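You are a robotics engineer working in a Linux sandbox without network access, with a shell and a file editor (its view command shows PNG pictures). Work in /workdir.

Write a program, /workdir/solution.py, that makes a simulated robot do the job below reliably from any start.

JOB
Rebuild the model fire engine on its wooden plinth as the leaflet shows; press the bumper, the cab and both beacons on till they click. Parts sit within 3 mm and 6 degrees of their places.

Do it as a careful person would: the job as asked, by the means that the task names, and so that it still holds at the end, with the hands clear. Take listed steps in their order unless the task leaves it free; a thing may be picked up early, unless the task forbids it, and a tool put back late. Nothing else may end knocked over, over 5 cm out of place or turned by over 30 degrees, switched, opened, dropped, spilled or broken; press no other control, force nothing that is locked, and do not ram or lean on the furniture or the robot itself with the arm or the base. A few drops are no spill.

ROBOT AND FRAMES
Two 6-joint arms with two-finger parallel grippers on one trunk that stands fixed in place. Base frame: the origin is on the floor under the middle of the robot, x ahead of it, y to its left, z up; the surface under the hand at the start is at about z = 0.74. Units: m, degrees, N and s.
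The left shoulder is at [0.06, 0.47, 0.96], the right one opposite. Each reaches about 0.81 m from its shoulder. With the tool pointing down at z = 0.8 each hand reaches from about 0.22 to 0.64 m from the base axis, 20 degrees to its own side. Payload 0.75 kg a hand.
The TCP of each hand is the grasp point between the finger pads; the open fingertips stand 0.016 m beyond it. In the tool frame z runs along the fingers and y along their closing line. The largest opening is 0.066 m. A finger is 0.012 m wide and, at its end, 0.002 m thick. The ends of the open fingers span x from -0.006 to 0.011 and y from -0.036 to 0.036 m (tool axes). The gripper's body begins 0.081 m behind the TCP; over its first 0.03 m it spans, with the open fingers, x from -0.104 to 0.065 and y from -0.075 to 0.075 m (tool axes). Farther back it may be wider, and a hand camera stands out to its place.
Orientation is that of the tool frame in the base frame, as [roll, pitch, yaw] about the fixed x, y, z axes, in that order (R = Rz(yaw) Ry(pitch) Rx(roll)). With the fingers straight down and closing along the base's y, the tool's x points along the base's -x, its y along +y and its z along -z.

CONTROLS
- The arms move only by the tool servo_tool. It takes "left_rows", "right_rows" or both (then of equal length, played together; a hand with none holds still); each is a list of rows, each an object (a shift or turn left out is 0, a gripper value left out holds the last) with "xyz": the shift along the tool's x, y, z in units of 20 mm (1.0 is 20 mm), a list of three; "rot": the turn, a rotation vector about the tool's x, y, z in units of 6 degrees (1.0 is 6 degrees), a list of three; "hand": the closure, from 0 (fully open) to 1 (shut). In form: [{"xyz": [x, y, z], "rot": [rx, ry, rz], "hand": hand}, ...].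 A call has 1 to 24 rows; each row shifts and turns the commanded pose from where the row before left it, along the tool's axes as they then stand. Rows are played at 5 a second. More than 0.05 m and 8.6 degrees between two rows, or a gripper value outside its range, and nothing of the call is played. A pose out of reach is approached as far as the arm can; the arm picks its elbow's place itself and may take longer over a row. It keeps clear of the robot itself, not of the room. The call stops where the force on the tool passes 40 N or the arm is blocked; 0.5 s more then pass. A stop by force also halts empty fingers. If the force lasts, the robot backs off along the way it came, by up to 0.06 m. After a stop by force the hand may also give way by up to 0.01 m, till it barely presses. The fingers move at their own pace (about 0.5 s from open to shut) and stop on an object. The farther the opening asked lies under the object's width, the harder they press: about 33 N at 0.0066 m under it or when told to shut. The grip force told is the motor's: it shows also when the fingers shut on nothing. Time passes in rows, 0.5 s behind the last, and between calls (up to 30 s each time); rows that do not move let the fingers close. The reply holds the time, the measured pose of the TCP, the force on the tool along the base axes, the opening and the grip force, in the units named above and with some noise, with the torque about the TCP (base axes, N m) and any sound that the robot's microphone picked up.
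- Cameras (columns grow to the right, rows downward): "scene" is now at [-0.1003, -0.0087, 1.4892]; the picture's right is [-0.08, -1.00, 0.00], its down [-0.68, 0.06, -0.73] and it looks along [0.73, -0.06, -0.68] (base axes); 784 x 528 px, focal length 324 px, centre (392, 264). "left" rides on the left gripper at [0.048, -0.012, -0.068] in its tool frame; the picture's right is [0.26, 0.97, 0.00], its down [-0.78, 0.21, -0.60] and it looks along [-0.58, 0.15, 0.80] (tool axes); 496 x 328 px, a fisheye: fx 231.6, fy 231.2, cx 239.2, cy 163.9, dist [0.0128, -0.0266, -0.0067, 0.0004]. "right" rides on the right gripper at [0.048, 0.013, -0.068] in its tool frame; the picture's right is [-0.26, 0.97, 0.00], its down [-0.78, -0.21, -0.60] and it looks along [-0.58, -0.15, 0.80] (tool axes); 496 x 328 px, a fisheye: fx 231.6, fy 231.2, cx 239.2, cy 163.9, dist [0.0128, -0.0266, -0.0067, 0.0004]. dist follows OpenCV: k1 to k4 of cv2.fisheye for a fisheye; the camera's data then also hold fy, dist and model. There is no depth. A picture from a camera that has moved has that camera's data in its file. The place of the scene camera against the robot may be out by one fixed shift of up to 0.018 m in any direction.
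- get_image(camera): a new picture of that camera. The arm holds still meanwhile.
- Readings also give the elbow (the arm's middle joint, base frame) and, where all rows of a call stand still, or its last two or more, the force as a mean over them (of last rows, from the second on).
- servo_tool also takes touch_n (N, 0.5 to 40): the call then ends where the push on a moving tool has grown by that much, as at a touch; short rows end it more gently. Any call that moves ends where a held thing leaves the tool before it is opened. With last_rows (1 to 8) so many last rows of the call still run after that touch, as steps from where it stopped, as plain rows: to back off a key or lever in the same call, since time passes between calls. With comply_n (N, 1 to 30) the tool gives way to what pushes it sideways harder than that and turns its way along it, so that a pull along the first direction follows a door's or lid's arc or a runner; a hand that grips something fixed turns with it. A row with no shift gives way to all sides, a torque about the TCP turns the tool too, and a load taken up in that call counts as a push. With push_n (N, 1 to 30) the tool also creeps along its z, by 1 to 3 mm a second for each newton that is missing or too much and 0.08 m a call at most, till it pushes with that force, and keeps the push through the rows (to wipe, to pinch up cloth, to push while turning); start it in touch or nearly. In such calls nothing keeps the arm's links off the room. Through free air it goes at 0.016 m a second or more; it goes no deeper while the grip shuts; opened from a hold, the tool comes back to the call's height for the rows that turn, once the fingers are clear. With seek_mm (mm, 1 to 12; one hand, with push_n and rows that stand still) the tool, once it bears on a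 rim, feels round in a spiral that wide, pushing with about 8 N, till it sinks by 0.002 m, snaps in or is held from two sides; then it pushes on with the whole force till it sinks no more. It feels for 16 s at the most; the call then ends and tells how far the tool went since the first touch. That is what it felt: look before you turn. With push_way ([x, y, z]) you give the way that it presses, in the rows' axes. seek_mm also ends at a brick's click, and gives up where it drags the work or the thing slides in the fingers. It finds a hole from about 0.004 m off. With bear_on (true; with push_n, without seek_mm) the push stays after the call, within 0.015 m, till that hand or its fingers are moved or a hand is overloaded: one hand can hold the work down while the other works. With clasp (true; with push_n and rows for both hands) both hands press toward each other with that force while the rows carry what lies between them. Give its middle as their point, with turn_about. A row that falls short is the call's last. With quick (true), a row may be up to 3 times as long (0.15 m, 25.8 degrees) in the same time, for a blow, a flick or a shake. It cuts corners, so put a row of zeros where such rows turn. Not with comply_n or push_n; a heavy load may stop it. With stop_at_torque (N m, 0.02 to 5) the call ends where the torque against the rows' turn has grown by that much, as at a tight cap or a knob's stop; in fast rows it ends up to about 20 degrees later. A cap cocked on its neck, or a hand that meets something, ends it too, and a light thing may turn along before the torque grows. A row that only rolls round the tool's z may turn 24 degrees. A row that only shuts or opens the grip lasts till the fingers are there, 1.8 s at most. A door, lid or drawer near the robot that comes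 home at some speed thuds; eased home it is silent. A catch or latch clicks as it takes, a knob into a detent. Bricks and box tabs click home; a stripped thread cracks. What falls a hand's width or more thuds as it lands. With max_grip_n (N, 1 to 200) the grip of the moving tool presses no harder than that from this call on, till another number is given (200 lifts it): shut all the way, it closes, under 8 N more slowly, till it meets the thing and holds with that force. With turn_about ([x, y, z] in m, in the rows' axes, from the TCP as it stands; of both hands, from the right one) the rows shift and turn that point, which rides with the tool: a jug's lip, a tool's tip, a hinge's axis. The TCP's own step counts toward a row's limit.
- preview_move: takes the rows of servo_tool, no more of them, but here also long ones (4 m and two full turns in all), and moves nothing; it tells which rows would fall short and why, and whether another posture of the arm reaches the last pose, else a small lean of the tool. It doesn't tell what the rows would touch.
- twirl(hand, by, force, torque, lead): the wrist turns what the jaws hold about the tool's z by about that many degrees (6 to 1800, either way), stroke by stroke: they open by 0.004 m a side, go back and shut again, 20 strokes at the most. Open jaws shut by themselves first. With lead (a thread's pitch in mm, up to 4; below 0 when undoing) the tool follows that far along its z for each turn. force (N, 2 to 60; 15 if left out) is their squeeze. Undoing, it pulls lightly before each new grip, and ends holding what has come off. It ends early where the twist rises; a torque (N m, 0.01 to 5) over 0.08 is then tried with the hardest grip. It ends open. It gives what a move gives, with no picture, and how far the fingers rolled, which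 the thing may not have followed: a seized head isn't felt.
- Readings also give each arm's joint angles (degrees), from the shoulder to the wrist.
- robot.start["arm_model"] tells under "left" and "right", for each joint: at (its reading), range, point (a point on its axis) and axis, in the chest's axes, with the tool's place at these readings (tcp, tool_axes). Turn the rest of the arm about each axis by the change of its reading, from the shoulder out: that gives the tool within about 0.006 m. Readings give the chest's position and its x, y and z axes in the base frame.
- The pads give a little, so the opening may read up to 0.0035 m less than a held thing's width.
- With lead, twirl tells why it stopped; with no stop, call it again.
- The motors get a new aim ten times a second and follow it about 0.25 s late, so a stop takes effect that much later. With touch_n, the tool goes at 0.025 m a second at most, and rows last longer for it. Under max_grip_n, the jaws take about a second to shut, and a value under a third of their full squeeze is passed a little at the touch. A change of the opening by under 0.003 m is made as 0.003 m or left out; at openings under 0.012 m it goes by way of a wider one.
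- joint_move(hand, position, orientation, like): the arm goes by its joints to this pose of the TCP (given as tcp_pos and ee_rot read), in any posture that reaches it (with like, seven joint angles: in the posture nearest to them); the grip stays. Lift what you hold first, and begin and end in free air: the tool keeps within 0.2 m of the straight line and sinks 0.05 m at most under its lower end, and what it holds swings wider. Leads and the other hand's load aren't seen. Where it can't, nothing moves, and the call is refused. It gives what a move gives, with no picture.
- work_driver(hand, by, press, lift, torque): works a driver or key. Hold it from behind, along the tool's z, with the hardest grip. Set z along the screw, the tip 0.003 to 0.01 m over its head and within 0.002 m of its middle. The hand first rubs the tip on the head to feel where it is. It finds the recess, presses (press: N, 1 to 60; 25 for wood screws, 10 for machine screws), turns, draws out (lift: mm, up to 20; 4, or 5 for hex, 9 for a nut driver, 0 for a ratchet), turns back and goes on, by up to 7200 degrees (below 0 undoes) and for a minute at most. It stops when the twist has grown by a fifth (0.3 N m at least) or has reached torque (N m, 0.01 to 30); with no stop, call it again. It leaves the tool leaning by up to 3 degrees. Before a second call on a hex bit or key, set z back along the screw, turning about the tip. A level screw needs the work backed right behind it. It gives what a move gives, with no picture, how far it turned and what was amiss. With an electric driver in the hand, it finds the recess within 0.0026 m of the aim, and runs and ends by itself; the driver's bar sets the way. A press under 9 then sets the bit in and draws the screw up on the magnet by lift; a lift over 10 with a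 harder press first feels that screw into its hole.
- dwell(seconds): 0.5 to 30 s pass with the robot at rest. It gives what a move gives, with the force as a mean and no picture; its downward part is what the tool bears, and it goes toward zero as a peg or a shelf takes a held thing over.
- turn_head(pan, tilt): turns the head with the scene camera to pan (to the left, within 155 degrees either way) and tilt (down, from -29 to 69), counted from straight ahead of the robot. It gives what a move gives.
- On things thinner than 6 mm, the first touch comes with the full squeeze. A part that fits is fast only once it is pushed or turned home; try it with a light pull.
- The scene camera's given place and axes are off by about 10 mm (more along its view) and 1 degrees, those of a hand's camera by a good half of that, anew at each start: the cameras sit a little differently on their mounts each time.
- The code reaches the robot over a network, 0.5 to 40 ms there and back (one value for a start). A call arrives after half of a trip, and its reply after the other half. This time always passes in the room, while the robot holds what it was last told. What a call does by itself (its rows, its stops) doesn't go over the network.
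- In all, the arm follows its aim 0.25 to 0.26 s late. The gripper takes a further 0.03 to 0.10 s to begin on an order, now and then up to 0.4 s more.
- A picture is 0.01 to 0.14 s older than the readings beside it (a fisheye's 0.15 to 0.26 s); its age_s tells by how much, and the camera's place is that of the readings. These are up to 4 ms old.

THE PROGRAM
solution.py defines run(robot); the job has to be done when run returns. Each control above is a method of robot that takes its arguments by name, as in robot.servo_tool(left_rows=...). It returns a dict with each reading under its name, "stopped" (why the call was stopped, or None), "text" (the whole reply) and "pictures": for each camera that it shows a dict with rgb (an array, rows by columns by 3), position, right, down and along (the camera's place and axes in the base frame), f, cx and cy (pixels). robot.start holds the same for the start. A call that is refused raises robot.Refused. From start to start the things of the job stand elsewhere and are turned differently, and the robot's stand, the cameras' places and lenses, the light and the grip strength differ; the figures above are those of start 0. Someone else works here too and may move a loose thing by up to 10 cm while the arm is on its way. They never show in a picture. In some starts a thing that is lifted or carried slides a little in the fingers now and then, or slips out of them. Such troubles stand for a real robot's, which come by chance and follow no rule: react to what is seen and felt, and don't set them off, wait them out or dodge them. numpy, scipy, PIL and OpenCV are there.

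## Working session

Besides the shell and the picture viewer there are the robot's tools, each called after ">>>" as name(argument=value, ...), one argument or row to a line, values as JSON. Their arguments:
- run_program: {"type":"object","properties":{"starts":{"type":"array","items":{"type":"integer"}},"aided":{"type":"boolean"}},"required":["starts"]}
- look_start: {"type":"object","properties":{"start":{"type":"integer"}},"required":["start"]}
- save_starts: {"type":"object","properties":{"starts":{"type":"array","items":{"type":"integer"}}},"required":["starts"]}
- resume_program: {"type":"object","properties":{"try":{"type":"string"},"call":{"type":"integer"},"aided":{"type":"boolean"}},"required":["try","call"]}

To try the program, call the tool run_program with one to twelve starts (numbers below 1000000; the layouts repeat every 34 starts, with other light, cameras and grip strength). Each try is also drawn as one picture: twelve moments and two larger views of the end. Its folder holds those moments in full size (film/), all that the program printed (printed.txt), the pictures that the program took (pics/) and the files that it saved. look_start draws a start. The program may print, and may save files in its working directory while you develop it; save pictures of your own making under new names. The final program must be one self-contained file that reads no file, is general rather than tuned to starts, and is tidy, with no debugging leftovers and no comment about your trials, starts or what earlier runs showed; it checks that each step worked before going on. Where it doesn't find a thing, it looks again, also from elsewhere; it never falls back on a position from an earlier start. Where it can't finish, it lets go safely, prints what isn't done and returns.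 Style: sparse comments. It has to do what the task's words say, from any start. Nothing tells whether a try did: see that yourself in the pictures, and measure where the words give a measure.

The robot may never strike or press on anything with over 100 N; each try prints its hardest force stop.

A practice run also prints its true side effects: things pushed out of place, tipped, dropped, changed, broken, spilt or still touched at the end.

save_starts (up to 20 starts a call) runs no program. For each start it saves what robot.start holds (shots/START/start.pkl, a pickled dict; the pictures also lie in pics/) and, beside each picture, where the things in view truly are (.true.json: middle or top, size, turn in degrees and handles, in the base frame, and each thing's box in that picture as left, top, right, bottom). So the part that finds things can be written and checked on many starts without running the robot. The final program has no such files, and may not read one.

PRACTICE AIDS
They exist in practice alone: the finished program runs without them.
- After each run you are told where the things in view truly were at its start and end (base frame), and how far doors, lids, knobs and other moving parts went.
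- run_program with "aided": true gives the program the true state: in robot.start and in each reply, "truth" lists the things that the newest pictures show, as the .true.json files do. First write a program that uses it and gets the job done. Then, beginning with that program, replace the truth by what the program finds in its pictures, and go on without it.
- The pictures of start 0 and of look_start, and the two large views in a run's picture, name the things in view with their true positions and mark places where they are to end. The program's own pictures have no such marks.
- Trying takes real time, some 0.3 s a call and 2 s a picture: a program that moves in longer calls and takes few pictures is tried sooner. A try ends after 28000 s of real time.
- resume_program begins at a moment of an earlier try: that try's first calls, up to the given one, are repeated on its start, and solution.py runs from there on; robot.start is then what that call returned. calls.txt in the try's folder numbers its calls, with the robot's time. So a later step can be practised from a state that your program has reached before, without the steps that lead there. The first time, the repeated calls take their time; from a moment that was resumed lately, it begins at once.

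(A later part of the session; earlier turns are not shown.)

```bash
cd /workdir; cat fin.py; grep -n -i -E "snap|pop" runs/039_start151/notes.txt runs/039_start181/notes.txt | cut -c1-200; cat src/x_log.py
```

```text
# last truth of every part against its seat: fin.py glob
from dev import *
N={'bumper':'front bumper','headlight panel':'headlight panel','siren':'siren','bell':'brass bell','interior':'cab interior','cab':'fire engine cab','left beacon':'amber beacon','right beacon':'amber beacon','cradle':'boom cradle','engine cover':'engine cover','ladder':'yellow ladder','locker':'tool locker','turret':'boom turret','main boom':'main boom','basket boom':'basket boom','basket':'rescue basket','chassis':'fire engine chassis'}
for d in sorted(sum((glob.glob('runs/%s*/log.pkl'%a) for a in sys.argv[1:]),[])):
    log=pickle.load(open(d,'rb'))['log']; tr={}; got={}; seats={'chassis':np.zeros(3)}
    for name,kind,car,at in STEPS: seats[name]=seats[car]+at
    for _,_,r in log:
        for t in r.get('truth') or []:
            tr[t['name']]=t
        for t in r.get('truth') or []:
            for name,kind,car,at in STEPS:
                if N[name]==t['name'] and N['chassis'] in tr:
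                    c=tr[N['chassis']]; e=(np.array(t['centre'])-c['centre'])*1000@rz(c['yaw']*DEG)-(seats[name]+kind.shape.middle-CHASSIS.shape.middle)
                    if 'beacon' in name and np.abs(e).max()>10 and name in got: continue
                    fold=360/len(kind.spins); got[name]=(e,(t['yaw']-c['yaw']+fold/2)%fold-fold/2 if not kind.round else 0,t.get('tilt',0))
    bad=['%s %s yaw %.0f tilt %s'%(k,e.round(1),y,t) for k,(e,y,t) in got.items() if np.linalg.norm(e)>2.6 or abs(y)>3 or t>2]
    print(d[5:-8],len(got),'snaps',sum('snap' in (r.get('heard') or '') for _,_,r in log),'maxerr %.1f'%max(np.linalg.norm(e) for e,_,_ in got.values()),bad)
runs/039_start151/notes.txt:61:[209]    >> servo_tool None ['heard: snap']
runs/039_start151/notes.txt:276:[599]    >> servo_tool None ['heard: snap']
runs/039_start151/notes.txt:277:[599]    press 26 0 [-0.08  0.07  0.21  0.28 -0.35 -0.27] [ 0.81 -1.18  0.62] [-2.2, 3.2, 20.5] snap
runs/039_start151/notes.txt:308:[643]    >> servo_tool None ['heard: snap']
runs/039_start151/notes.txt:309:[643]    press 26 0 [-0.02  0.14  0.27 -0.03  0.19  0.19] [-1.49  0.1  -2.98] [5.7, -4.7, 17.4] snap
runs/039_start151/notes.txt:310:[644]    >> servo_tool None ['heard: pop']
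runs/039_start151/notes.txt:318:[677]    >> servo_tool None ['heard: snap']
runs/039_start151/notes.txt:319:[677]    press 14 0 [ 0.04 -0.27  0.71 -0.02 -0.35  0.04] [0.33 0.42 1.1 ] [15.2, -14.1, 12.9] snap
runs/039_start151/notes.txt:353:[729]    >> servo_tool None ['heard: snap']
runs/039_start151/notes.txt:354:[729]    press 18 0 [-0.01  0.2  -0.06  0.09 -0.04  0.04] [ 0.67 -0.58 -0.08] [-5.5, 3.8, 13.2] snap
runs/039_start181/notes.txt:53:[185]    >> servo_tool None ['heard: snap']
runs/039_start181/notes.txt:54:[185]    press 18 0 [-0.03  0.12 -0.    0.04 -0.02 -0.14] [ 1.21 -0.73  0.18] [1.6, -1.1, 18.4] snap
runs/039_start181/notes.txt:355:[699]    >> servo_tool None ['heard: snap']
runs/039_start181/notes.txt:356:[699]    press 18 1 [ 0.03 -0.06  0.49 -0.05 -0.12  0.17] [ 0.23 -0.19  0.76] [2.0, -1.0, 18.8] snap
runs/039_start181/notes.txt:394:[750]    >> servo_tool None ['heard: snap']
runs/039_start181/notes.txt:395:[750]    press 18 0 [ 0.05 -0.07  0.38 -0.11 -0.29  0.4 ] [0.16 0.08 0.43] [6.9, -5.6, 19.8] snap
runs/039_start181/notes.txt:427:[800]    >> servo_tool None ['heard: snap']
runs/039_start181/notes.txt:428:[800]    press 14 0 [-0.05 -0.11  0.37  0.11 -0.32 -0.35] [-0.05  0.15  0.55] [2.0, -1.6, 11.0] snap
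runs/039_start181/notes.txt:429:[802]    >> servo_tool None ['heard: pop']
runs/039_start181/notes.txt:437:[838]    >> servo_tool None ['heard: snap']
runs/039_start181/notes.txt:438:[838]    press 10 0 [-0.02  0.06  0.18  0.18 -0.15 -0.18] [0.45 0.66 0.67] [-0.3, 0.1, 10.7] snap


import pickle, time, traceback
np.set_printoptions(suppress=True, linewidth=220, precision=2)
LOG=[]; NOTES=[]
def fmt(x): return ' '.join('%.2f'%v for v in np.r_[x[:3],x[3:]/DEG])
def note(*a): NOTES.append('[%d] '%len(LOG)+' '.join(str(x) for x in a).replace('np.float64','').replace('array',''))
class Spy:
    def __init__(s,robot):
        s.robot=robot; s.start=robot.start; s.Refused=robot.Refused; s.truth={}; s.n=0; s.see(robot.start); s.cpu=0
    def see(s,r):
        for t in r.get('truth') or []:
            k=t['name']
            if 'beacon' in k:
                ks=[n for n in s.truth if 'beacon' in n]
                d=[np.linalg.norm(np.array(s.truth[n]['centre'])-t['centre']) for n in ks]
                k=ks[int(np.argmin(d))] if ks and (min(d)<.005 or len(ks)==2) else 'amber beacon %d'%len(ks)
            s.truth[k]=t
    def __getattr__(s,name):
        def call(**kw):
            r=getattr(s.robot,name)(**kw); s.see(r); d=dict(r)
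            if r.get('pictures'):
                d['pictures']={}
                for c,p in r['pictures'].items(): s.n+=1; d['pictures'][c]={k:v for k,v in p.items() if k!='rgb'}; d['pictures'][c]['n']=s.n
            LOG.append((name,kw,d))
            odd=[l for l in r.get('text','').split('\n') if l and not l.startswith(('time','left','right','chest','head','stops so','stopped in'))]
            if name!='get_image' and (odd or r.get('stopped')): note('   >>',name,str(r.get('stopped'))[:110],odd)
            return r
        return call
NAMES={'bumper':'front bumper','headlight panel':'headlight panel','siren':'siren','bell':'brass bell','interior':'cab interior','cab':'fire engine cab','left beacon':'amber beacon 0','right beacon':'amber beacon 1','cradle':'boom cradle','engine cover':'engine cover','ladder':'yellow ladder','locker':'tool locker','turret':'boom turret','main boom':'main boom','basket boom':'basket boom','basket':'rescue basket','chassis':'fire engine chassis'}
SHOTS=[]
_look=Arm.look
def look(self):
    g=self.cal.camera(self.q); p=_look(self); p.n=self.robot.n
    if not p.sure or np.abs(offset(p.T,g)[:3]).max()>1.5: note('   look',self.side,p.n,p.sure,fmt(offset(p.T,g)))
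    SHOTS.append(dict(n=p.n,side=self.side,T=p.T,mount=self.mount,opening=p.opening,call=len(LOG),things=[(t.kind.name,t.T) for t in self.scene.things if t.kind],load=(self.load.thing.kind.name,self.load.place) if self.load else None))
    return p
Arm.look=look
_settle=Arm.settle
def settle(self,goal,point=PAD,**k):
    n=len(LOG); m=self.miss(goal,point); r=_settle(self,goal,point,**k)
    if not r or len(LOG)-n>5: note('   settle',r,len(LOG)-n,m,'->',self.miss(goal,point),offset(self.tool,goal)[3:]/DEG,'trim',self.trim/DEG)
    return r
Arm.settle=settle
def dump(extra=None):
    pickle.dump(dict(log=LOG,shots=SHOTS,extra=extra),open('log.pkl','wb')); open('notes.txt','w').write('\n'.join(NOTES)+'\n')
B=[]
def truth_pose(t):
    return B[0].W@pose([*np.array(t['centre'][:2])*1000,t['foot_top_z'][0]*1000],rz(t['yaw']*DEG))
def versus(thing):
    """the truth of this thing against the estimate: centre shift, yaw, true tilt"""
    b=B[0]
    if getattr(b,'W',None) is None: return ''
    name=NAMES[next(n for n,k,*_ in STEPS+[('chassis',CHASSIS)] if k is thing.kind)].rstrip(' 01')
    ts=[t for k,t in b.robot.truth.items() if k.startswith(name)]
    if not ts: return 'no truth'
    d,t=min(((apply(b.W,np.array(t['centre'])*1000)-thing.centre,t) for t in ts),key=lambda p:np.linalg.norm(p[0]))
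    return 'TRUTH %s yaw %.0f tilt %s/%.0f'%(d.round(1),rotvec(truth_pose(t)[:3,:3]@thing.T[:3,:3].T)[2]/DEG,t.get('tilt',0),np.arccos(min(1,thing.T[2,2]))/DEG)
_find=Bench.find
def find(self,kinds,*a,**k):
    t0=time.process_time(); was=list(self.scene.things); _find(self,kinds,*a,**k); tr=self.robot.truth; r=[t for t in self.scene.things if t not in was]
    if len(r)>10 and tr:
        ok=[x for x in r if x.kind.name!='beacon' and NAMES[next(n for n,k,*_ in STEPS if k is x.kind)] in tr]
        A=np.array([tr[NAMES[next(n for n,k,*_ in STEPS if k is x.kind)]]['centre'] for x in ok])*1000; Q=np.array([x.centre for x in ok]); keep=np.ones(len(A),bool)
        for lim in (20,5,2.5,0):
            a=A[keep]-A[keep].mean(0); b=Q[keep]-Q[keep].mean(0)
            th=np.arctan2((a[:,0]*b[:,1]-a[:,1]*b[:,0]).sum(),(a[:,:2]*b[:,:2]).sum()); self.W=pose(Q[keep].mean(0)-rz(th)@A[keep].mean(0),rz(th))
            e=np.linalg.norm(apply(self.W,A)-Q,axis=1); keep=e<max(lim,np.median(e)*2)
    for x in r:
        if len(r)<=10 or x.merit<1.2 or x.lead<.15 or tr and x in ok and e[ok.index(x)]>2.5: note('   found',x.kind.name,x.centre.round(),'%.2f %.2f'%(x.merit,x.lead),versus(x))
    note('   find took %.0f s'%(time.process_time()-t0))
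Bench.find=find
_in_hand=Builder.in_hand
def in_hand(self,arm,pic,*a):
    P=arm.load.place; _in_hand(self,arm,pic,*a); note('   in hand',pic.n,fmt(offset(arm.load.place,P)),'width %.1f'%arm.width,versus(arm.load.thing))
Builder.in_hand=in_hand
_locate=Builder.locate
def locate(self,thing,pic,*a,**k):
    P=thing.T; r=_locate(self,thing,pic,*a,**k); note('   locate',pic.n,fmt(offset(thing.T,P)),'share %.2f'%r,versus(thing)); return r
Builder.locate=locate
_inspect=Builder.inspect
def inspect(self,thing,*a):
    ok=_inspect(self,thing,*a); note('   RESULT',thing.kind.name,self.robot.n,ok,versus(thing)); return ok
Builder.inspect=inspect
_init=Builder.__init__
def init(self,robot): _init(self,robot); B.append(self)
Builder.__init__=init
CKPT={}; ALLKINDS={k.name:k for k in [CHASSIS]+[s[1] for s in STEPS]}
def checkpoint(b,tag):
    ts=b.scene.things
    CKPT[len(LOG)]=copy.deepcopy(dict(tag=tag,arms=[{k:(vars(v) if k=='cal' else v) for k,v in vars(a).items() if k not in('robot','scene','load')} for a in b.arms],
        loads=[a.load and dict(vars(a.load),thing=ts.index(a.load.thing)) for a in b.arms],
        things=[(t.kind and t.kind.name,t.T) for t in ts],fallen=[t.fallen for t in ts],built={n:ts.index(t) for n,t in b.built.items()},clues=b.clues,
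        midline=b.scene.midline,W=getattr(b,'W',None),truth=b.robot.truth))
    note('CKPT',tag)
def restore(b,c):
    for a,d in zip(b.arms,c['arms']):
        vars(a.cal).update(d.pop('cal')); vars(a).update(d)
    fixed=[b.scene.board.shape,EASEL,WALL,FOOT]
    ts=b.scene.things=[Thing(ALLKINDS[k].shape,T,ALLKINDS[k]) if k else Thing(fixed[i],T) for i,(k,T) in enumerate(c['things'])]
    b.scene.board,b.easel,b.scene.midline,b.W,b.robot.truth=ts[0],ts[1],c['midline'],c['W'],c['truth']
    for t,f in zip(ts,c.get('fallen',[])): t.fallen=f
    b.built={n:ts[i] for n,i in c['built'].items()}; b.clues=c.get('clues',[])
    for a,l in zip(b.arms,c['loads']):
        if l: a.load=Load.__new__(Load); vars(a.load).update(l,thing=ts[l['thing']])
_transfer=Builder.transfer
def transfer(self,step,*a): checkpoint(self,step[0]); return _transfer(self,step,*a)
Builder.transfer=transfer
_press_home=Builder.press_home
def press_home(self,thing): checkpoint(self,'press '+thing.kind.name); return _press_home(self,thing)
Builder.press_home=press_home
RESUME=None; EXPERIMENT=None
_run=run
def run(robot):
    spy=Spy(robot)
    try:
        if RESUME:
            start,cs=pickle.load(open('/workdir/runs/%s/ckpt.pkl'%RESUME[0],'rb')); spy.start=start; b=Builder(spy); restore(b,cs[RESUME[1]]); LOG.extend([('old',{},{})]*RESUME[1])
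            (EXPERIMENT or Builder.build)(b)
        else: _run(spy)
    except Exception: note(traceback.format_exc()); print(traceback.format_exc()[-600:])
    finally:
        b=B[0]; import resource; note('cpu %.0f rss %.0f'%(time.process_time(),resource.getrusage(0).ru_maxrss/1024))
        print('built',len(b.built)-1,'calls',len(LOG),'pictures',spy.n,'troubles',[n.split('TROUBLE')[1] for n in NOTES if 'TROUBLE' in n])
        dump(dict(W=getattr(b,'W',None),built={n:t.T for n,t in b.built.items()},easel=b.easel.T))
        pickle.dump((spy.start,CKPT),open('ckpt.pkl','wb'))
```

```bash
cd /workdir; cat src/h_arm.py; sed -n 304,319p runs/039_start151/notes.txt | cut -c1-190; sed -n 424,438p runs/039_start181/notes.txt | cut -c1-190; grep -c "heard: pop" runs/03[1-9]*/notes.txt | grep -v ":0"
```

```text
# Moving an arm

OPEN = 66.0
LOWEST, HIGHEST = np.array([[-100, -95, 29, -160, 18, -165], [100, 68.5, 170, 160, 120, 165]]) * DEG
BIG = np.array([False, True, True, False, False, False])
STIFFNESS = 7 / DEG  # of the big joints, in N m


class Trouble(Exception):
    """Something didn't go as planned."""


class Defeat(Exception):
    """The job can't be finished."""


def sag(q):
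    return (np.array([0, 1.3 * gravity_load(q)[1], 0.65, 0, 0, 0])) * DEG


def stiction(q):
    return np.array([0.17, 0.2 + 0.65 * abs(gravity_load(q)[1]), 0.3, 0.2, 0.2, 0.2]) * DEG


class Arm:
    """One arm. Its poses are the gripper's true ones in the world frame."""

    def __init__(self, robot, side, world_from_base, scene):
        self.robot, self.side, self.scene = robot, side, scene
        self.outward = 1 if side == "left" else -1
        self.shoulder = np.array([60, 470 * self.outward, 960.0])
        self.home = inverse(self.shoulder, pose((290, 480 * self.outward, 990), ry(np.pi)))[0]
        self.sounds = ""
        self.read(robot.start)
        self.mount = inv(self.reading) @ Picture(robot.start["pictures"][side]).told
        self.cal = Calibration(self.shoulder, self.mount, world_from_base)
        self.trim, self.told, self.highest = np.zeros(6), None, HIGHEST
        self.load, self.finger_margin, self.parked, self.mats = None, None, False, []

    def read(self, reply):
        turned = Rotation.from_euler("xyz", reply[self.side + "_ee_rot"], degrees=True).as_matrix()
        self.reading = pose(1000 * np.array(reply[self.side + "_tcp_pos"]), turned)
        self.q = inverse(self.shoulder, self.reading)[0]
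        self.width = 1000 * reply[self.side + "_gripper_width"]
        self.reply = reply
        self.sounds += reply.get("heard") or ""

    @property
    def tool(self):
        return self.tool_at(self.q)

    def tool_at(self, q):
        return self.cal.camera(q) @ inv(self.mount)

    @property
    def clicked(self):
        return self.sounds.endswith("snap")

    @property
    def hand(self):
        """The gripper as things that are in the other arm's way."""
        return [Thing(BODY, self.tool)] + [Thing(FINGER, T) for T in finger_poses(self.tool, self.width)]

    def levers(self, q, point):
        """How a point of the tool moves with each joint."""
        return np.array([apply(self.tool_at(q + d), point) - apply(self.tool_at(q), point) for d in np.eye(6) * 1e-4]).T * 1e4

    def joints(self, tool):
        return self.cal.joints(tool @ self.mount)

    def strain(self, tools, upright=1.0):
        """How awkward these tool poses are; infinite where out of reach."""
        q, span = self.cal.true_joints(tools @ self.mount)
        q = q - self.cal.x[:6]
        lean = np.arccos(np.clip(-tools[..., 2, 2], -1, 1))
        cost = (upright * (lean / (30 * DEG)) ** 2 + (np.maximum(span - 540, 0) / 35) ** 2 + 0.3 * (q[..., 5] / np.pi) ** 2
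                + (np.maximum(np.maximum(LOWEST - q, q - HIGHEST) / (15 * DEG) + 1, 0) ** 2).sum(-1))
        return np.where(((q > LOWEST) & (q < self.highest)).all(-1), cost, np.inf)

    def stretch(self):
        """Gives up the shoulder's reserve."""
        self.highest = HIGHEST + np.eye(6)[1] * 1.3 * DEG

    def jump(self, q):
        """Goes by the joints to these readings; this also makes the commanded pose known."""
        self.told = forward(self.shoulder, q - sag(q))
        angles = Rotation.from_matrix(self.told[:3, :3]).as_euler("xyz", degrees=True)
        try:
            self.read(self.robot.joint_move(hand=self.side, position=(self.told[:3, 3] / 1000).tolist(), orientation=angles.tolist()))
        except self.robot.Refused:
            self.told = forward(self.shoulder, self.q - sag(self.q))

    def play(self, commands, **options):
        """Commands these joint angles in turn. False if the robot stopped short."""
        rows = []
        for q in commands:
            goal = forward(self.shoulder, np.clip(q, LOWEST - 7 * DEG, HIGHEST + 4 * DEG))
            whole = offset(goal, self.told)
            count = int(max(np.linalg.norm(whole[:3]) / 48, np.linalg.norm(whole[3:]) / (8.3 * DEG))) + 1
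            for _ in range(count):
                step = whole.reshape(2, 3) @ self.told[:3, :3] / count
                rows.append({"xyz": (step[0] / 20).tolist(), "rot": (step[1] / (6 * DEG)).tolist()})
                self.told = nudge(self.told, whole / count)
        return all(self.send(rows[i:i + 24], **options) for i in range(0, len(rows), 24))

    def send(self, rows, **options):
        self.read(self.robot.servo_tool(**{self.side + "_rows": rows}, **options))
        if self.reply["stopped"]:
            self.told = self.reading
            if self.load:
                self.read(self.robot.servo_tool(**{self.side + "_rows": [{"hand": 1}]}) | {"stopped": self.reply["stopped"]})
        if self.load and self.width < 1.2:
            raise Trouble("the %s slipped out" % self.load.thing.kind.name)
        return not self.reply["stopped"]

    def grip(self, opening, **options):
        return self.send([{"hand": 1 - opening / OPEN}, {}], **options)

    def glide(self, corners, pace=35.0, rest=1):
        """Runs through these poses on straight legs, easing into each."""
        commands, start, q0 = [], self.tool, self.q
        for corner in corners:
            q1 = self.joints(corner)
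            count = int(1.3 * max(np.linalg.norm((corner - start)[:3, 3]) / pace, np.abs(q1 - q0).max() / (8 * DEG))) + 1
            for u in np.arange(1, count + 1) / count:
                q = self.joints(self.between(start, corner, 0.5 * u + 0.25 * (1 - np.cos(np.pi * u))))
                commands.append(q - sag(q) + self.trim + np.clip((q1 - q0) / DEG, -1, 1) * stiction(q))
            start, q0 = corner, q1
        going = self.play(commands + commands[-1:] * rest)
        lag = self.q - sag(self.q) - inverse(self.shoulder, self.told)[0]
        if going and (np.abs(lag) > stiction(self.q) + 1.2 * DEG).any() and self.room(self.tool) > 8:
            self.trim[:] = 0
            self.jump(self.q)
        return going

    def between(self, a, b, u):
        q = self.joints(a) * (1 - u) + self.joints(b) * u
        return pose(a[:3, 3] * (1 - u) + b[:3, 3] * u, self.tool_at(q)[:3, :3])

    def room(self, tool):
        skip = [self.load.thing] if self.load else []
        gap = self.scene.hand_gap(tool, self.width, skip, 20)
        return min(gap, self.scene.gap(self.load.thing.shape, tool @ self.load.place, skip, 20)) if self.load else gap

    def clear(self, a, b, margin):
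        count = int(max(np.linalg.norm((b - a)[:3, 3]) / 15, np.abs(self.joints(b) - self.joints(a)).max() / (7 * DEG))) + 2
        return all(self.room(self.between(a, b, u)) > margin for u in np.linspace(0, 1, count))

    def route(self, start, goal):
        """Up, across at the lowest height that is free, and down."""
        least = 90 if np.linalg.norm((goal - start)[:2, 3]) > 60 and not self.load else 0
        for margin, height in itertools.product((16, 7), max(start[2, 3], goal[2, 3], least) + np.arange(0, 180, 20)):
            a, b = raised(start, height - start[2, 3]), raised(goal, height - goal[2, 3])
            if self.clear(a, b, margin) and all(self.clear(low, high, min(self.room(low) - 2, 4)) for low, high in ((start, a), (goal, b))):
                return [a, b, goal]
        return None

    def travel(self, goal):
        start = self.tool
        corners = self.route(start, goal)
        if corners is None:
            hub = pose((-60, 250 * self.outward, 200), ry(np.pi))
            legs = self.route(start, hub), self.route(hub, goal)
            if None in legs:
                raise Trouble("no free way for the %s hand" % self.side)
            corners = legs[0] + legs[1]
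        corners = [c for c, last in zip(corners, [start] + corners) if np.abs(c - last).max() > 1e-3] or [goal]
        self.parked = False
        if not self.glide(corners):
            raise Trouble("the %s arm was stopped on its way" % self.side)

    def step(self, goal, point=PAD, learn=True):
        """One small move toward the goal against the joints' friction. The big joints make up for the wrist."""
        q = self.joints(goal)
        moves = np.abs(q - self.q) > np.array([0, 0, 0, 0.3, 0.3, 0.25]) * DEG
        q = np.where(moves, q, self.q)
        J = self.levers(q, point)[:, :3]
        q[:3] += np.linalg.solve(J, apply(goal, point) - apply(self.tool_at(q), point))
        moves[:3] = np.abs(q - self.q)[:3] * np.linalg.norm(J, axis=0) > 0.25
        going = self.play([q - sag(q) + self.trim + moves * np.sign(q - self.q) * stiction(q)])
        if learn:
            self.trim = np.clip(self.trim + moves * np.clip(0.6 * (q - self.q), -0.3 * DEG, 0.3 * DEG), -DEG, DEG)
        return going

    def relax(self):
        return self.play([self.q - sag(self.q) + self.trim])

    def miss(self, goal, point=PAD):
        return apply(self.tool, point) - apply(goal, point)

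    def settle(self, goal, point=PAD, within=0.6, tries=10):
        for _ in range(tries):
            miss = self.miss(goal, point)
            if np.hypot(*miss[:2]) < within and abs(miss[2]) < 1.5 * within and np.linalg.norm(offset(self.tool, goal)[3:]) < 0.7 * DEG:
                return True
            self.step(goal, point)
        return False

    def lower(self, goal, point, within):
        """Leans down a little till the point is at the goal's height."""
        for dz in (0, -1, -2, -3):
            if self.miss(goal, point)[2] > within:
                self.step(raised(goal, dz), point, learn=False)

    def thread(self, goal, point, mouth, floor):
        """Lowers a point gently through a narrow place that lies so high over its goal, to 'floor' or till it is held up.

        Till it is through it keeps to its arc round the shoulder, so that it doesn't matter when that joint slips.
        """
        arc = self.levers(self.q, point)[:, 1]
        arc, dz, waits = arc / arc[2] - UP, mouth + 2, 0
        for _ in range(60):
            miss = self.miss(goal, point)
            height, askew = miss[2], np.linalg.norm(offset(self.tool, goal)[3:]) / DEG
            aside = np.hypot(*(miss - arc * (height - mouth))[:2])
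            if dz == mouth + 2 and waits < 10 and (aside > 0.4 or askew > 0.7 or not mouth + 0.5 < height < mouth + 3.2):
                waits += 1
            elif height < floor or dz < -2 or dz < min(height - 5.2, mouth - 3):
                break
            elif height > mouth - 0.5 and aside > 0.6 and waits < 15:
                waits, dz = waits + 1, max(dz, mouth + 0.5)
            else:
                dz -= 1.5
            self.step(pose(UP * dz + arc * (dz - mouth) * (height > mouth - 1.5)) @ goal, point, learn=dz > 1 and height < dz + 4.5)
            note("   down %.1f" % dz, self.miss(goal, point), offset(self.tool, goal)[3:] / DEG, self.reply[self.side + "_force"])
        return self.miss(goal, point)[2]

    def press(self, point, spot):
        """Bears straight down on the spot, harder and harder and with a little rocking, till it clicks or the point slips off."""
        start, hold = self.q, np.zeros(6)
        rocking = np.array([(0, 0, 0, a, b, 0) for a, b in ((1, 0), (0, 1), (-1, 0), (0, -1), (0, 0))]) * 0.6 * DEG
        for force, sway in ((6, 0), (10, 0), (14, 0), (18, 0), (18, 1), (22, 0), (26, 0), (26, 1), (30, 0)):
            miss = apply(self.tool, point) - spot
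            if self.clicked or miss[2] < -3 or np.hypot(*miss[:2]) > 3.2:
                break
            torques = -np.r_[1.2 * miss[:2], force] @ self.levers(self.q, point) / 1000
            lead = torques / STIFFNESS + np.sign(torques) * stiction(self.q)
            if not self.play(np.where(BIG, self.q + lead, start + hold) - sag(self.q) + (rocking if sway else np.zeros((2, 6)))):
                break
            hold += np.clip(start - self.q, -DEG, DEG)
            note("   press", force, sway, (self.q - start) / DEG, apply(self.tool, point) - spot, self.reply[self.side + "_force"], self.sounds)
        self.relax()

    def vantage(self, target, distance, wish):
        """The cost and pose of the best free view of the target. wish(headings, tilts) rates the ways to look."""
        ways = np.array(list(itertools.product(np.arange(0, 360, 10) * DEG, np.arange(0, 56, 7) * DEG, (1, 1.2, 1.45))))
        tools = np.array([pose(target, rz(heading) @ ry(np.pi - tilt)) @ pose((0, 0, -distance * farther), ry(36 * DEG))
                          for heading, tilt, farther in ways]) @ pose(-self.mount[:3, 3])
        costs = wish(ways[:, 0], ways[:, 1]) + 6 * (ways[:, 2] - 1) + self.strain(tools, 0.1)

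        def check(i):
            free = self.room(tools[i]) > 14 and not self.scene.blocks(apply(tools[i], self.mount[:3, 3]), target)
            return 0 if free else np.inf, tools[i]

        return (cheapest(costs, check, 400) or (None, np.inf, None))[1:]

    def look(self):
        self.read(self.robot.dwell(seconds=0.5))
        pic = Picture(self.robot.get_image(camera=self.side)["pictures"][self.side])
        sight = sight_grid(pic, self.cal.camera(self.q), self.cal.doubt(self.q))
        if sight:
            self.cal.learn(self.q, *sight)
        pic.T, pic.sure, pic.sightings, pic.opening = self.cal.camera(self.q), bool(sight), self.cal.sightings, self.width
        if self.finger_margin:
            self.mask_fingers(pic)
        return pic

    def appraise(self, *pictures):
        """Works out what in these pictures isn't the bare table, by the mat's colour in this camera."""
        for pic in pictures:
            mat = grown(pic.green, -3) & pic.free
            if mat.sum() > 3000:
                self.mats.append(np.median(tints(pic)[mat], 0))
        for pic in pictures:
            pic.mat = np.median(self.mats, 0)
            pic.evidence = paint_evidence(pic)
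        return pictures[-1]

    def mask_fingers(self, pic):
        for T in finger_poses(pic.T @ inv(self.mount), pic.opening):
            pic.free = (pic.free & ~grown(pic.covered(FINGER.solids[:1], T), self.finger_margin)
                        & ~grown(pic.covered(FINGER.solids[1:], T), 2 * self.finger_margin))

    def fit_fingers(self, pictures):
        """Finds how the camera sits against the fingers."""
        guess = inv(nudge(self.cal.mount, self.cal.x[12:18]))
        views = []
        for pic in pictures:
            tips = pic.seen_from(np.eye(4))
            for place in finger_poses(np.eye(4), pic.opening):
                cut = [(BLACK, block(BLACK, 25, (-10, 25), (-22, 30))[1])]
                views.append((tips.seen_from(np.eye(4), pic.frame & tips.covered(cut, guess @ place)), place, []))
        tool, _, share = fit_shape(FINGERTIP, guess, views, spread(2.5, 2.5), (14, 10, 7, 5, 3, 2, 2))
        self.mount, self.finger_margin = inv(tool), 3
        return share
[639]    press 14 0 [-0.   -0.14  0.35  0.   -0.42  0.01] [ 0.5  -1.47 -0.41] [6.2, -6.6, 10.3] 
[640]    press 18 0 [-0.01 -0.15  0.39  0.   -0.45 -0.  ] [ 0.4  -1.46 -0.51] [8.6, -9.1, 14.5] 
[641]    press 18 1 [ 0.04 -0.07  0.45 -0.17  0.01 -0.29] [-1.29 -0.02 -1.78] [-1.2, 0.9, 9.5] 
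[642]    press 22 0 [-0.01  0.05  0.32  0.03  0.13 -0.22] [-1.16  0.16 -2.28] [1.9, -1.9, 12.5] 
[643]    >> servo_tool None ['heard: snap']
[643]    press 26 0 [-0.02  0.14  0.27 -0.03  0.19  0.19] [-1.49  0.1  -2.98] [5.7, -4.7, 17.4] snap
[644]    >> servo_tool None ['heard: pop']
[655]    SITS beacon 90 -0.04 -0.08 0.89 0.05 -0.02 -0.00 lead 0.49 there 0.51
[655]    RESULT beacon 90 True TRUTH [-0.6 -0.9  1.5] yaw 161 tilt 0/0
[655] CKPT press beacon
[655]    PRESS beacon [ 0.16 -0.13 -0.98] [-0.75  0.63 -0.21] 0.7
[669]    settle False 10 [ 1.32 -0.24 10.27] -> [ 0.02  0.5  -0.53] [-0.15 -0.05  0.07] trim [ 0.06  0.22 -0.33 -0.04  0.15  0.23]
[675]    press 6 0 [ 0.03 -0.02  0.11  0.01 -0.19  0.02] [ 1.74 -1.05  1.96] [9.0, -7.6, 9.7] 
[676]    press 10 0 [ 0.05 -0.26  0.65  0.04 -0.78  0.04] [ 1.93 -0.72  1.73] [4.8, -3.6, 11.3] 
[677]    >> servo_tool None ['heard: snap']
[677]    press 14 0 [ 0.04 -0.27  0.71 -0.02 -0.35  0.04] [0.33 0.42 1.1 ] [15.2, -14.1, 12.9] snap
[797]    down -3.3 [ 0.42 -0.05  1.32] [-0.07 -0.24 -0.07] [-14.1, 10.8, 5.2]
[798]    press 6 0 [ 0.01 -0.08  0.21 -0.04 -0.24 -0.03] [0.44 0.02 1.14] [0.5, -0.6, 8.3] 
[799]    press 10 0 [-0.01 -0.1   0.3   0.03 -0.34 -0.27] [0.46 0.13 0.96] [8.2, -5.7, 12.1] 
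[800]    >> servo_tool None ['heard: snap']
[800]    press 14 0 [-0.05 -0.11  0.37  0.11 -0.32 -0.35] [-0.05  0.15  0.55] [2.0, -1.6, 11.0] snap
[802]    >> servo_tool None ['heard: pop']
[813]    SITS beacon 97 0.04 -0.08 1.31 0.06 0.05 0.00 lead 0.67 there 0.55
[813]    RESULT beacon 97 True TRUTH [-31.7   0.2   0.3] yaw 30 tilt 0/0
[813] CKPT press beacon
[813]    PRESS beacon [ 0.31 -0.26 -0.91] [-0.64 -0.77  0.  ] 2.9
[823]    settle True 6 [ 0.53  1.88 11.18] -> [-0.06  0.54  0.59] [ 0.15  0.13 -0.09] trim [-0.03  0.03  0.02 -0.13 -0.12  0.04]
[833]    settle False 10 [-0.06  0.54  4.59] -> [-0.68  0.47 -1.3 ] [ 0.15 -0.01 -0.03] trim [ 0.06 -0.16 -0.14 -0.05  0.03  0.12]
[837]    press 6 0 [-0.04 -0.    0.23  0.1  -0.53 -0.28] [ 1.1  -0.45  1.63] [-5.1, 4.6, 8.6] 
[838]    >> servo_tool None ['heard: snap']
[838]    press 10 0 [-0.02  0.06  0.18  0.18 -0.15 -0.18] [0.45 0.66 0.67] [-0.3, 0.1, 10.7] snap
runs/031_start134/notes.txt:1
runs/032_start135/notes.txt:1
runs/032_start146/notes.txt:1
runs/035_start139/notes.txt:1
runs/035_start158/notes.txt:1
runs/037_start174/notes.txt:1
runs/039_start151/notes.txt:1
runs/039_start181/notes.txt:1
```

>>> run_program(
  starts=[153,155,156,157,160,162],
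  aided=true,
)

```text
start 153: the program ran to its end; ended at 1477 s after 1305 calls; force stops 0; side effects: none; picture: runs/040_start153/film.png
truly, at the start (base frame, m): fire engine chassis middle [0.496, -0.051, 0.784], turned -91.0 degrees; headlight panel middle [0.583, 0.07, 0.757], turned 174.0 degrees; siren middle [0.513, 0.247, 0.758], turned -147.0 degrees; cab interior middle [0.501, 0.389, 0.765], turned -41.0 degrees; engine cover middle [0.283, 0.103, 0.761], turned -58.0 degrees; tool locker middle [0.49, -0.43, 0.755], turned -161.0 degrees; yellow ladder middle [0.596, -0.361, 0.752], turned 116.0 degrees; boom cradle middle [0.415, -0.318, 0.767], turned 38.0 degrees; boom turret middle [0.319, -0.392, 0.764], turned -58.0 degrees; main boom middle [0.386, -0.055, 0.758], turned -88.0 degrees; basket boom middle [0.408, 0.194, 0.754], turned 172.0 degrees; rescue basket middle [0.326, -0.27, 0.76], turned -135.0 degrees; front bumper middle [0.592, 0.338, 0.756], turned 174.0 degrees; fire engine cab middle [0.38, 0.308, 0.778], turned -49.0 degrees; amber beacon middle [0.365, 0.099, 0.755], turned 4.0 degrees; green work board middle [0.424, -0.05, 0.744], turned -91.0 degrees
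truly, at the end (base frame, m): fire engine chassis middle [0.495, -0.05, 0.784], turned -90.0 degrees; headlight panel middle [0.496, 0.108, 0.8], turned -90.0 degrees; siren middle [0.466, 0.113, 0.8], turned -91.0 degrees; cab interior middle [0.496, 0.072, 0.801], turned -90.0 degrees; engine cover middle [0.496, 0.007, 0.809], turned -91.0 degrees; tool locker middle [0.467, -0.09, 0.819], turned -90.0 degrees; boom cradle middle [0.496, -0.024, 0.831], turned -90.0 degrees; boom turret middle [0.494, -0.18, 0.828], turned -91.0 degrees; main boom middle [0.495, -0.095, 0.848], turned -90.0 degrees; basket boom middle [0.495, -0.112, 0.858], turned -90.0 degrees; rescue basket middle [0.495, -0.212, 0.868], turned -90.0 degrees; front bumper middle [0.497, 0.114, 0.788], turned -90.0 degrees; fire engine cab middle [0.496, 0.063, 0.814], turned -90.0 degrees; amber beacon middle [0.48, 0.072, 0.845], turned -24.0 degrees
built 16 calls 1305 pictures 153 troubles []

start 155: the program ran to its end; ended at 2389 s after 1950 calls; force stops 0; side effects: none; picture: runs/040_start155/film.png
truly, at the start (base frame, m): fire engine chassis middle [0.461, -0.081, 0.784], turned -90.0 degrees; headlight panel middle [0.534, 0.231, 0.757], turned -118.0 degrees; brass bell middle [0.439, 0.224, 0.756], turned 165.0 degrees; cab interior middle [0.519, 0.324, 0.765], turned -69.0 degrees; engine cover middle [0.361, 0.072, 0.761], turned -95.0 degrees; tool locker middle [0.529, -0.466, 0.755], turned -166.0 degrees; yellow ladder middle [0.571, -0.393, 0.752], turned -177.0 degrees; boom cradle middle [0.315, -0.105, 0.767], turned 179.0 degrees; boom turret middle [0.292, -0.312, 0.764], turned 52.0 degrees; main boom middle [0.351, -0.086,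 0.758], turned -88.0 degrees; basket boom middle [0.276, -0.146, 0.754], turned 92.0 degrees; rescue basket middle [0.322, -0.507, 0.76], turned 109.0 degrees; front bumper middle [0.499, 0.168, 0.756], turned -74.0 degrees; fire engine cab middle [0.42, 0.334, 0.778], turned -40.0 degrees; amber beacon middle [0.383, 0.136, 0.755], turned 7.0 degrees; green work board middle [0.389, -0.081, 0.744], turned -90.0 degrees
truly, at the end (base frame, m): fire engine chassis middle [0.46, -0.081, 0.784], turned -90.0 degrees; headlight panel middle [0.459, 0.077, 0.8], turned -90.0 degrees; brass bell middle [0.489, 0.082, 0.799], turned 51.0 degrees; siren middle [0.429, 0.082, 0.8], turned -90.0 degrees; cab interior middle [0.459, 0.041, 0.801], turned -90.0 degrees; engine cover middle [0.46, -0.024, 0.809], turned -89.0 degrees; tool locker middle [0.432, -0.121, 0.819], turned -90.0 degrees; boom cradle middle [0.459, -0.055, 0.831], turned 90.0 degrees; boom turret middle [0.46, -0.211, 0.828], turned 0.0 degrees; main boom middle [0.459, -0.127, 0.848], turned -90.0 degrees; basket boom middle [0.459, -0.144, 0.858], turned -90.0 degrees; rescue basket middle [0.46, -0.243, 0.868], turned -90.0 degrees; front bumper middle [0.459, 0.083, 0.788], turned -90.0 degrees; fire engine cab middle [0.459, 0.032, 0.814], turned -90.0 degrees; amber beacon middle [0.475, 0.041, 0.845], turned -66.0 degrees
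built 16 calls 1950 pictures 215 troubles [' headlight panel things have been moved', " bell the bell doesn't find its pins"]

start 156: the program ran to its end; ended at 1467 s after 1282 calls; force stops 0; side effects: none; picture: runs/040_start156/film.png
truly, at the start (base frame, m): fire engine chassis middle [0.507, -0.035, 0.784], turned -91.0 degrees; headlight panel middle [0.553, 0.313, 0.757], turned 76.0 degrees; brass bell middle [0.575, 0.206, 0.756], turned 130.0 degrees; siren middle [0.567, 0.283, 0.758], turned -67.0 degrees; cab interior middle [0.37, 0.193, 0.765], turned 161.0 degrees; engine cover middle [0.286, 0.242, 0.761], turned -73.0 degrees; tool locker middle [0.581, -0.326, 0.755], turned 29.0 degrees; yellow ladder middle [0.484, -0.415, 0.755], turned 38.0 degrees; boom cradle middle [0.402, -0.346, 0.767], turned 45.0 degrees; boom turret middle [0.399, -0.267, 0.764], turned 61.0 degrees; main boom middle [0.396, -0.067, 0.758], turned -86.0 degrees; basket boom middle [0.327, -0.079, 0.754], turned -88.0 degrees; rescue basket middle [0.298, -0.348, 0.76], turned -146.0 degrees; front bumper middle [0.492, 0.318, 0.756], turned -178.0 degrees; fire engine cab middle [0.384, 0.283, 0.778], turned -146.0 degrees; amber beacon middle [0.361, -0.123, 0.755], turned 130.0 degrees
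truly, at the end (base frame, m): fire engine chassis middle [0.507, -0.035, 0.784], turned -91.0 degrees; headlight panel middle [0.51, 0.122, 0.8], turned -91.0 degrees; siren middle [0.48, 0.128, 0.8], turned -91.0 degrees; cab interior middle [0.509, 0.086, 0.801], turned -91.0 degrees; engine cover middle [0.508, 0.022, 0.809], turned -91.0 degrees; tool locker middle [0.478, -0.075, 0.819], turned 89.0 degrees; boom cradle middle [0.508, -0.009, 0.831], turned -91.0 degrees; boom turret middle [0.505, -0.166, 0.828], turned -1.0 degrees; main boom middle [0.506, -0.081, 0.848], turned -91.0 degrees; basket boom middle [0.506, -0.098, 0.858], turned -90.0 degrees; rescue basket middle [0.506, -0.198, 0.868], turned -91.0 degrees; front bumper middle [0.509, 0.129, 0.788], turned -90.0 degrees; fire engine cab middle [0.509, 0.077, 0.814], turned -91.0 degrees; amber beacon middle [0.525, 0.086, 0.845], turned 137.0 degrees; amber beacon middle [0.493, 0.087, 0.845], turned -74.0 degrees
built 16 calls 1282 pictures 154 troubles [' bumper things have been moved']

start 157: the program ran to its end; ended at 1501 s after 1270 calls; force stops 0; side effects: none; picture: runs/040_start157/film.png
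truly, at the start (base frame, m): fire engine chassis middle [0.461, -0.097, 0.784], turned -90.0 degrees; headlight panel middle [0.48, 0.291, 0.757], turned -3.0 degrees; brass bell middle [0.59, 0.211, 0.748], turned -117.0 degrees; siren middle [0.663, 0.214, 0.75], turned 61.0 degrees; cab interior middle [0.276, 0.205, 0.765], turned 179.0 degrees; engine cover middle [0.255, 0.149, 0.761], turned 33.0 degrees; tool locker middle [0.579, -0.425, 0.753], turned 171.0 degrees; yellow ladder middle [0.475, -0.38, 0.755], turned 116.0 degrees; boom cradle middle [0.404, -0.511, 0.767], turned -55.0 degrees; boom turret middle [0.374, -0.336, 0.764], turned 81.0 degrees; main boom middle [0.332, -0.094, 0.758], turned 66.0 degrees; basket boom middle [0.285, -0.411, 0.754], turned 102.0 degrees; rescue basket middle [0.279, -0.252, 0.76], turned -57.0 degrees; front bumper middle [0.452, 0.146, 0.756], turned -91.0 degrees; fire engine cab middle [0.307, 0.287, 0.778], turned -15.0 degrees; amber beacon middle [0.526, 0.302, 0.755], turned -142.0 degrees
truly, at the end (base frame, m): fire engine chassis middle [0.46, -0.097, 0.784], turned -90.0 degrees; headlight panel middle [0.459, 0.061, 0.8], turned -90.0 degrees; brass bell middle [0.489, 0.066, 0.799], turned -100.0 degrees; siren middle [0.429, 0.066, 0.8], turned -90.0 degrees; cab interior middle [0.459, 0.024, 0.801], turned -90.0 degrees; engine cover middle [0.459, -0.04, 0.809], turned -90.0 degrees; tool locker middle [0.432, -0.137, 0.819], turned -89.0 degrees; yellow ladder middle [0.488, -0.137, 0.819], turned -90.0 degrees; boom cradle middle [0.46, -0.071, 0.831], turned -90.0 degrees; boom turret middle [0.461, -0.227, 0.828], turned 90.0 degrees; main boom middle [0.461, -0.142, 0.848], turned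 -90.0 degrees; basket boom middle [0.461, -0.16, 0.858], turned -90.0 degrees; rescue basket middle [0.461, -0.26, 0.868], turned -90.0 degrees; front bumper middle [0.459, 0.067, 0.788], turned -90.0 degrees; fire engine cab middle [0.459, 0.016, 0.814], turned -90.0 degrees; amber beacon middle [0.443, 0.025, 0.845], turned -162.0 degrees
built 16 calls 1270 pictures 152 troubles []

start 160: the program ran to its end; ended at 1443 s after 1258 calls; force stops 0; side effects: none; picture: runs/040_start160/film.png
truly, at the start (base frame, m): fire engine chassis middle [0.511, -0.047, 0.784], turned -90.0 degrees; headlight panel middle [0.639, 0.235, 0.749], turned 94.0 degrees; brass bell middle [0.528, 0.245, 0.756], turned 9.0 degrees; siren middle [0.49, 0.255, 0.758], turned 125.0 degrees; cab interior middle [0.406, 0.173, 0.765], turned 174.0 degrees; engine cover middle [0.333, 0.082, 0.761], turned -100.0 degrees; tool locker middle [0.604, -0.311, 0.755], turned 140.0 degrees; yellow ladder middle [0.517, -0.397, 0.755], turned -90.0 degrees; boom cradle middle [0.37, -0.464, 0.767], turned 154.0 degrees; boom turret middle [0.306, -0.294, 0.764], turned 166.0 degrees; main boom middle [0.401, -0.052, 0.758], turned -88.0 degrees; basket boom middle [0.331, -0.062, 0.754], turned -89.0 degrees; rescue basket middle [0.377, -0.208, 0.76], turned -119.0 degrees; front bumper middle [0.64, 0.285, 0.753], turned -84.0 degrees; fire engine cab middle [0.552, 0.366, 0.778], turned -128.0 degrees; amber beacon middle [0.353, 0.184, 0.755], turned -179.0 degrees
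truly, at the end (base frame, m): fire engine chassis middle [0.512, -0.047, 0.784], turned -90.0 degrees; headlight panel middle [0.513, 0.11, 0.8], turned -90.0 degrees; siren middle [0.483, 0.115, 0.8], turned -90.0 degrees; cab interior middle [0.513, 0.074, 0.801], turned -90.0 degrees; engine cover middle [0.512, 0.01, 0.809], turned -90.0 degrees; tool locker middle [0.484, -0.087, 0.819], turned -90.0 degrees; boom cradle middle [0.513, -0.021, 0.831], turned 90.0 degrees; boom turret middle [0.511, -0.177, 0.828], turned 90.0 degrees; main boom middle [0.512, -0.093, 0.848], turned -91.0 degrees; basket boom middle [0.512, -0.11, 0.858], turned -91.0 degrees; rescue basket middle [0.511, -0.209, 0.868], turned -91.0 degrees; front bumper middle [0.513, 0.117, 0.788], turned -90.0 degrees; fire engine cab middle [0.513, 0.065, 0.814], turned -91.0 degrees; amber beacon middle [0.497, 0.075, 0.845], turned -119.0 degrees
built 16 calls 1258 pictures 153 troubles []

start 162: the program ran to its end; ended at 1498 s after 1241 calls; force stops 0; side effects: none; picture: runs/040_start162/film.png
truly, at the start (base frame, m): fire engine chassis middle [0.493, -0.048, 0.784], turned -89.0 degrees; headlight panel middle [0.538, 0.278, 0.757], turned 120.0 degrees; siren middle [0.484, 0.303, 0.758], turned 111.0 degrees; cab interior middle [0.37, 0.315, 0.765], turned 142.0 degrees; engine cover middle [0.308, 0.258, 0.761], turned 55.0 degrees; tool locker middle [0.547, -0.415, 0.755], turned -21.0 degrees; yellow ladder middle [0.585, -0.321, 0.752], turned 9.0 degrees; boom cradle middle [0.362, -0.228, 0.767], turned -59.0 degrees; boom turret middle [0.294, -0.262, 0.764], turned -178.0 degrees; main boom middle [0.383, -0.054, 0.758], turned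 -87.0 degrees; basket boom middle [0.31, -0.051, 0.754], turned 95.0 degrees; rescue basket middle [0.356, -0.384, 0.76], turned -120.0 degrees; front bumper middle [0.503, 0.215, 0.756], turned -93.0 degrees; fire engine cab middle [0.568, 0.367, 0.778], turned 82.0 degrees; amber beacon middle [0.412, 0.236, 0.755], turned 43.0 degrees; amber beacon middle [0.316, 0.362, 0.755], turned -52.0 degrees
truly, at the end (base frame, m): fire engine chassis middle [0.493, -0.048, 0.784], turned -89.0 degrees; headlight panel middle [0.492, 0.11, 0.8], turned -90.0 degrees; siren middle [0.462, 0.115, 0.8], turned -90.0 degrees; cab interior middle [0.492, 0.074, 0.801], turned -89.0 degrees; engine cover middle [0.493, 0.009, 0.809], turned 91.0 degrees; tool locker middle [0.465, -0.088, 0.819], turned 91.0 degrees; boom cradle middle [0.493, -0.022, 0.831], turned 91.0 degrees; boom turret middle [0.494, -0.178, 0.828], turned -180.0 degrees; main boom middle [0.493, -0.093, 0.848], turned -89.0 degrees; basket boom middle [0.493, -0.11, 0.858], turned -89.0 degrees; rescue basket middle [0.494, -0.21, 0.868], turned -90.0 degrees; front bumper middle [0.492, 0.116, 0.788], turned -90.0 degrees; fire engine cab middle [0.492, 0.065, 0.814], turned -90.0 degrees; amber beacon middle [0.476, 0.074, 0.845], turned 72.0 degrees; amber beacon middle [0.508, 0.074, 0.845], turned -160.0 degrees
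built 16 calls 1241 pictures 154 troubles [' engine cover things have been moved', ' ladder things have been moved']
```

```bash
cd /workdir; ./py fin.py 040 2>&1 | cut -c1-220 | tail -8; grep -n -E "PLAN|TROUBLE|RESULT|GONE|STRAY|found|CLIMBED" runs/040_start155/notes.txt | sed -n 1,32p | cut -c1-190
```

```text
040_start153 16 snaps 5 maxerr 2.0 []
040_start155 16 snaps 5 maxerr 1.5 []
040_start156 16 snaps 5 maxerr 1.9 []
040_start157 16 snaps 4 maxerr 1.5 []
040_start160 16 snaps 4 maxerr 2.4 []
040_start162 16 snaps 4 maxerr 7.5 ['ladder [ 7.5 -0.8 -0.1] yaw 0 tilt 0']
9:[81]    found chassis [73. -0. 36.] 1.35 0.72 
12:[85]    GONE turret [ -96.45 -231.85   16.6 ] 25
86:[275]    found cover [-28. 153.  13.] 1.53 0.10 TRUTH [ 0.5 -0.3  0.2] yaw 180 tilt 0/0
87:[275]    found siren [280. 220.   1.] 1.02 0.53 TRUTH [-0.5  0.1  0.7] yaw 1 tilt 0/0
90:[275] PLAN bumper left cost 1.2 width 22.6 opening 38.6 [110.42 249.35   8.69] -> [ 72.65 164.25  31.  ] True [ 0.13  0.04 -0.99]
117:[335]    RESULT bumper 74 True TRUTH [-0.3  0.1  1.5] yaw 0 tilt 0/0
126:[353] PLAN headlight panel left cost 0.5 width 39.4 opening 55.4 [146.03 312.73   9.89] -> [ 72.58 157.89  41.98] True [-0.06 -0.11 -0.99]
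129:[357]    likeness 1.22 CLIMBED
130:[357]    STRAY [160.26 291.28   5.  ] 47 76
131:[357] TROUBLE headlight panel things have been moved
135:[362] PLAN headlight panel left cost 0.5 width 39.4 opening 55.4 [145.66 313.7    9.89] -> [ 72.58 157.89  41.98] True [-0.06 -0.12 -0.99]
171:[418]    RESULT panel 83 True TRUTH [-0.3  0.1  0.4] yaw 0 tilt 0/0
173:[418] PLAN siren left cost 13.8 width 11.6 opening 32.0 [279.77 220.16   1.47] -> [-119.77  120.09    0.05] False [ 0.61  0.01 -0.79]
193:[476]    found siren [-118.  122.    9.] 1.00 0.40 TRUTH [0.6 0.1 0.7] yaw 1 tilt 0/0
195:[476] PLAN siren left cost 1.8 width 15.0 opening 32.0 [-118.25  121.77    9.47] -> [ 42.43 163.91  41.93] True [ 0.05 -0.12 -0.99]
225:[533]    RESULT siren 100 True TRUTH [ 0.  -0.8  0.9] yaw 0 tilt 0/0
227:[533] PLAN bell left cost 1.1 width 11.6 opening 32.0 [ 50.43 305.72   8.35] -> [102.65 163.36  41.9 ] True [-0.22  0.13 -0.97]
597:[961] TROUBLE bell the bell doesn't find its pins
607:[985] PLAN bell left cost 1.1 width 11.6 opening 32.0 [-102.05  361.07    8.35] -> [101.86 163.2   41.93] True [-0.23  0.13 -0.97]
670:[1078]    RESULT bell 128 True TRUTH [-1.5 -0.2  0.9] yaw -145 tilt 0/0
672:[1078] PLAN interior left cost 1.7 width 42.6 opening 58.6 [130.48 406.27  16.79] -> [ 71.58 121.82  36.02] True [ 0.24  0.09 -0.97]
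707:[1143]    RESULT interior 134 True TRUTH [-0.   0.2  0.4] yaw 0 tilt 0/0
709:[1143] PLAN cab left cost 1.7 width 57.4 opening 66.0 [ 30.76 416.39  30.2 ] -> [ 70.51 113.    36.01] True [ 0.2  -0.17 -0.97]
776:[1240]    RESULT cab 140 True TRUTH [-0.2 -0.   1. ] yaw -0 tilt 0/0
787:[1267] PLAN left beacon left cost 0.7 width 11.4 opening 32.0 [ -5.9  217.67   6.95] -> [ 54.32 122.39  89.66] True [ 0.25 -0.05 -0.97]
826:[1334]    RESULT beacon 148 True TRUTH [-0.1 -0.3  1.6] yaw -159 tilt 0/0
836:[1356] PLAN right beacon left cost 1.2 width 11.4 opening 32.0 [-127.89  274.68    6.95] -> [ 86.61 122.48  89.66] True [-0.12 -0.23 -0.97]
872:[1409] PLAN engine cover right cost 2.2 width 32.0 opening 48.0 [-28.17 153.31  12.99] -> [70.94 56.89 48.17] True [ 0.03  0.38 -0.92]
909:[1474]    RESULT cover 160 True TRUTH [ 0.7 -0.3  0.1] yaw 1 tilt 0/0
911:[1474] PLAN cradle right cost 0.9 width 31.6 opening 47.6 [-74.47 -24.02  18.98] -> [70.92 26.35 64.02] True [-0.26  0.   -0.97]
944:[1541]    RESULT cradle 166 True TRUTH [0.4 0.  0.3] yaw 180 tilt 0/0
946:[1541] PLAN ladder right cost 0.2 width 15.0 opening 32.0 [ 183.34 -312.74    3.67] -> [ 99.36 -39.82  64.09] True [-0.    0.01 -1.  ]
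```

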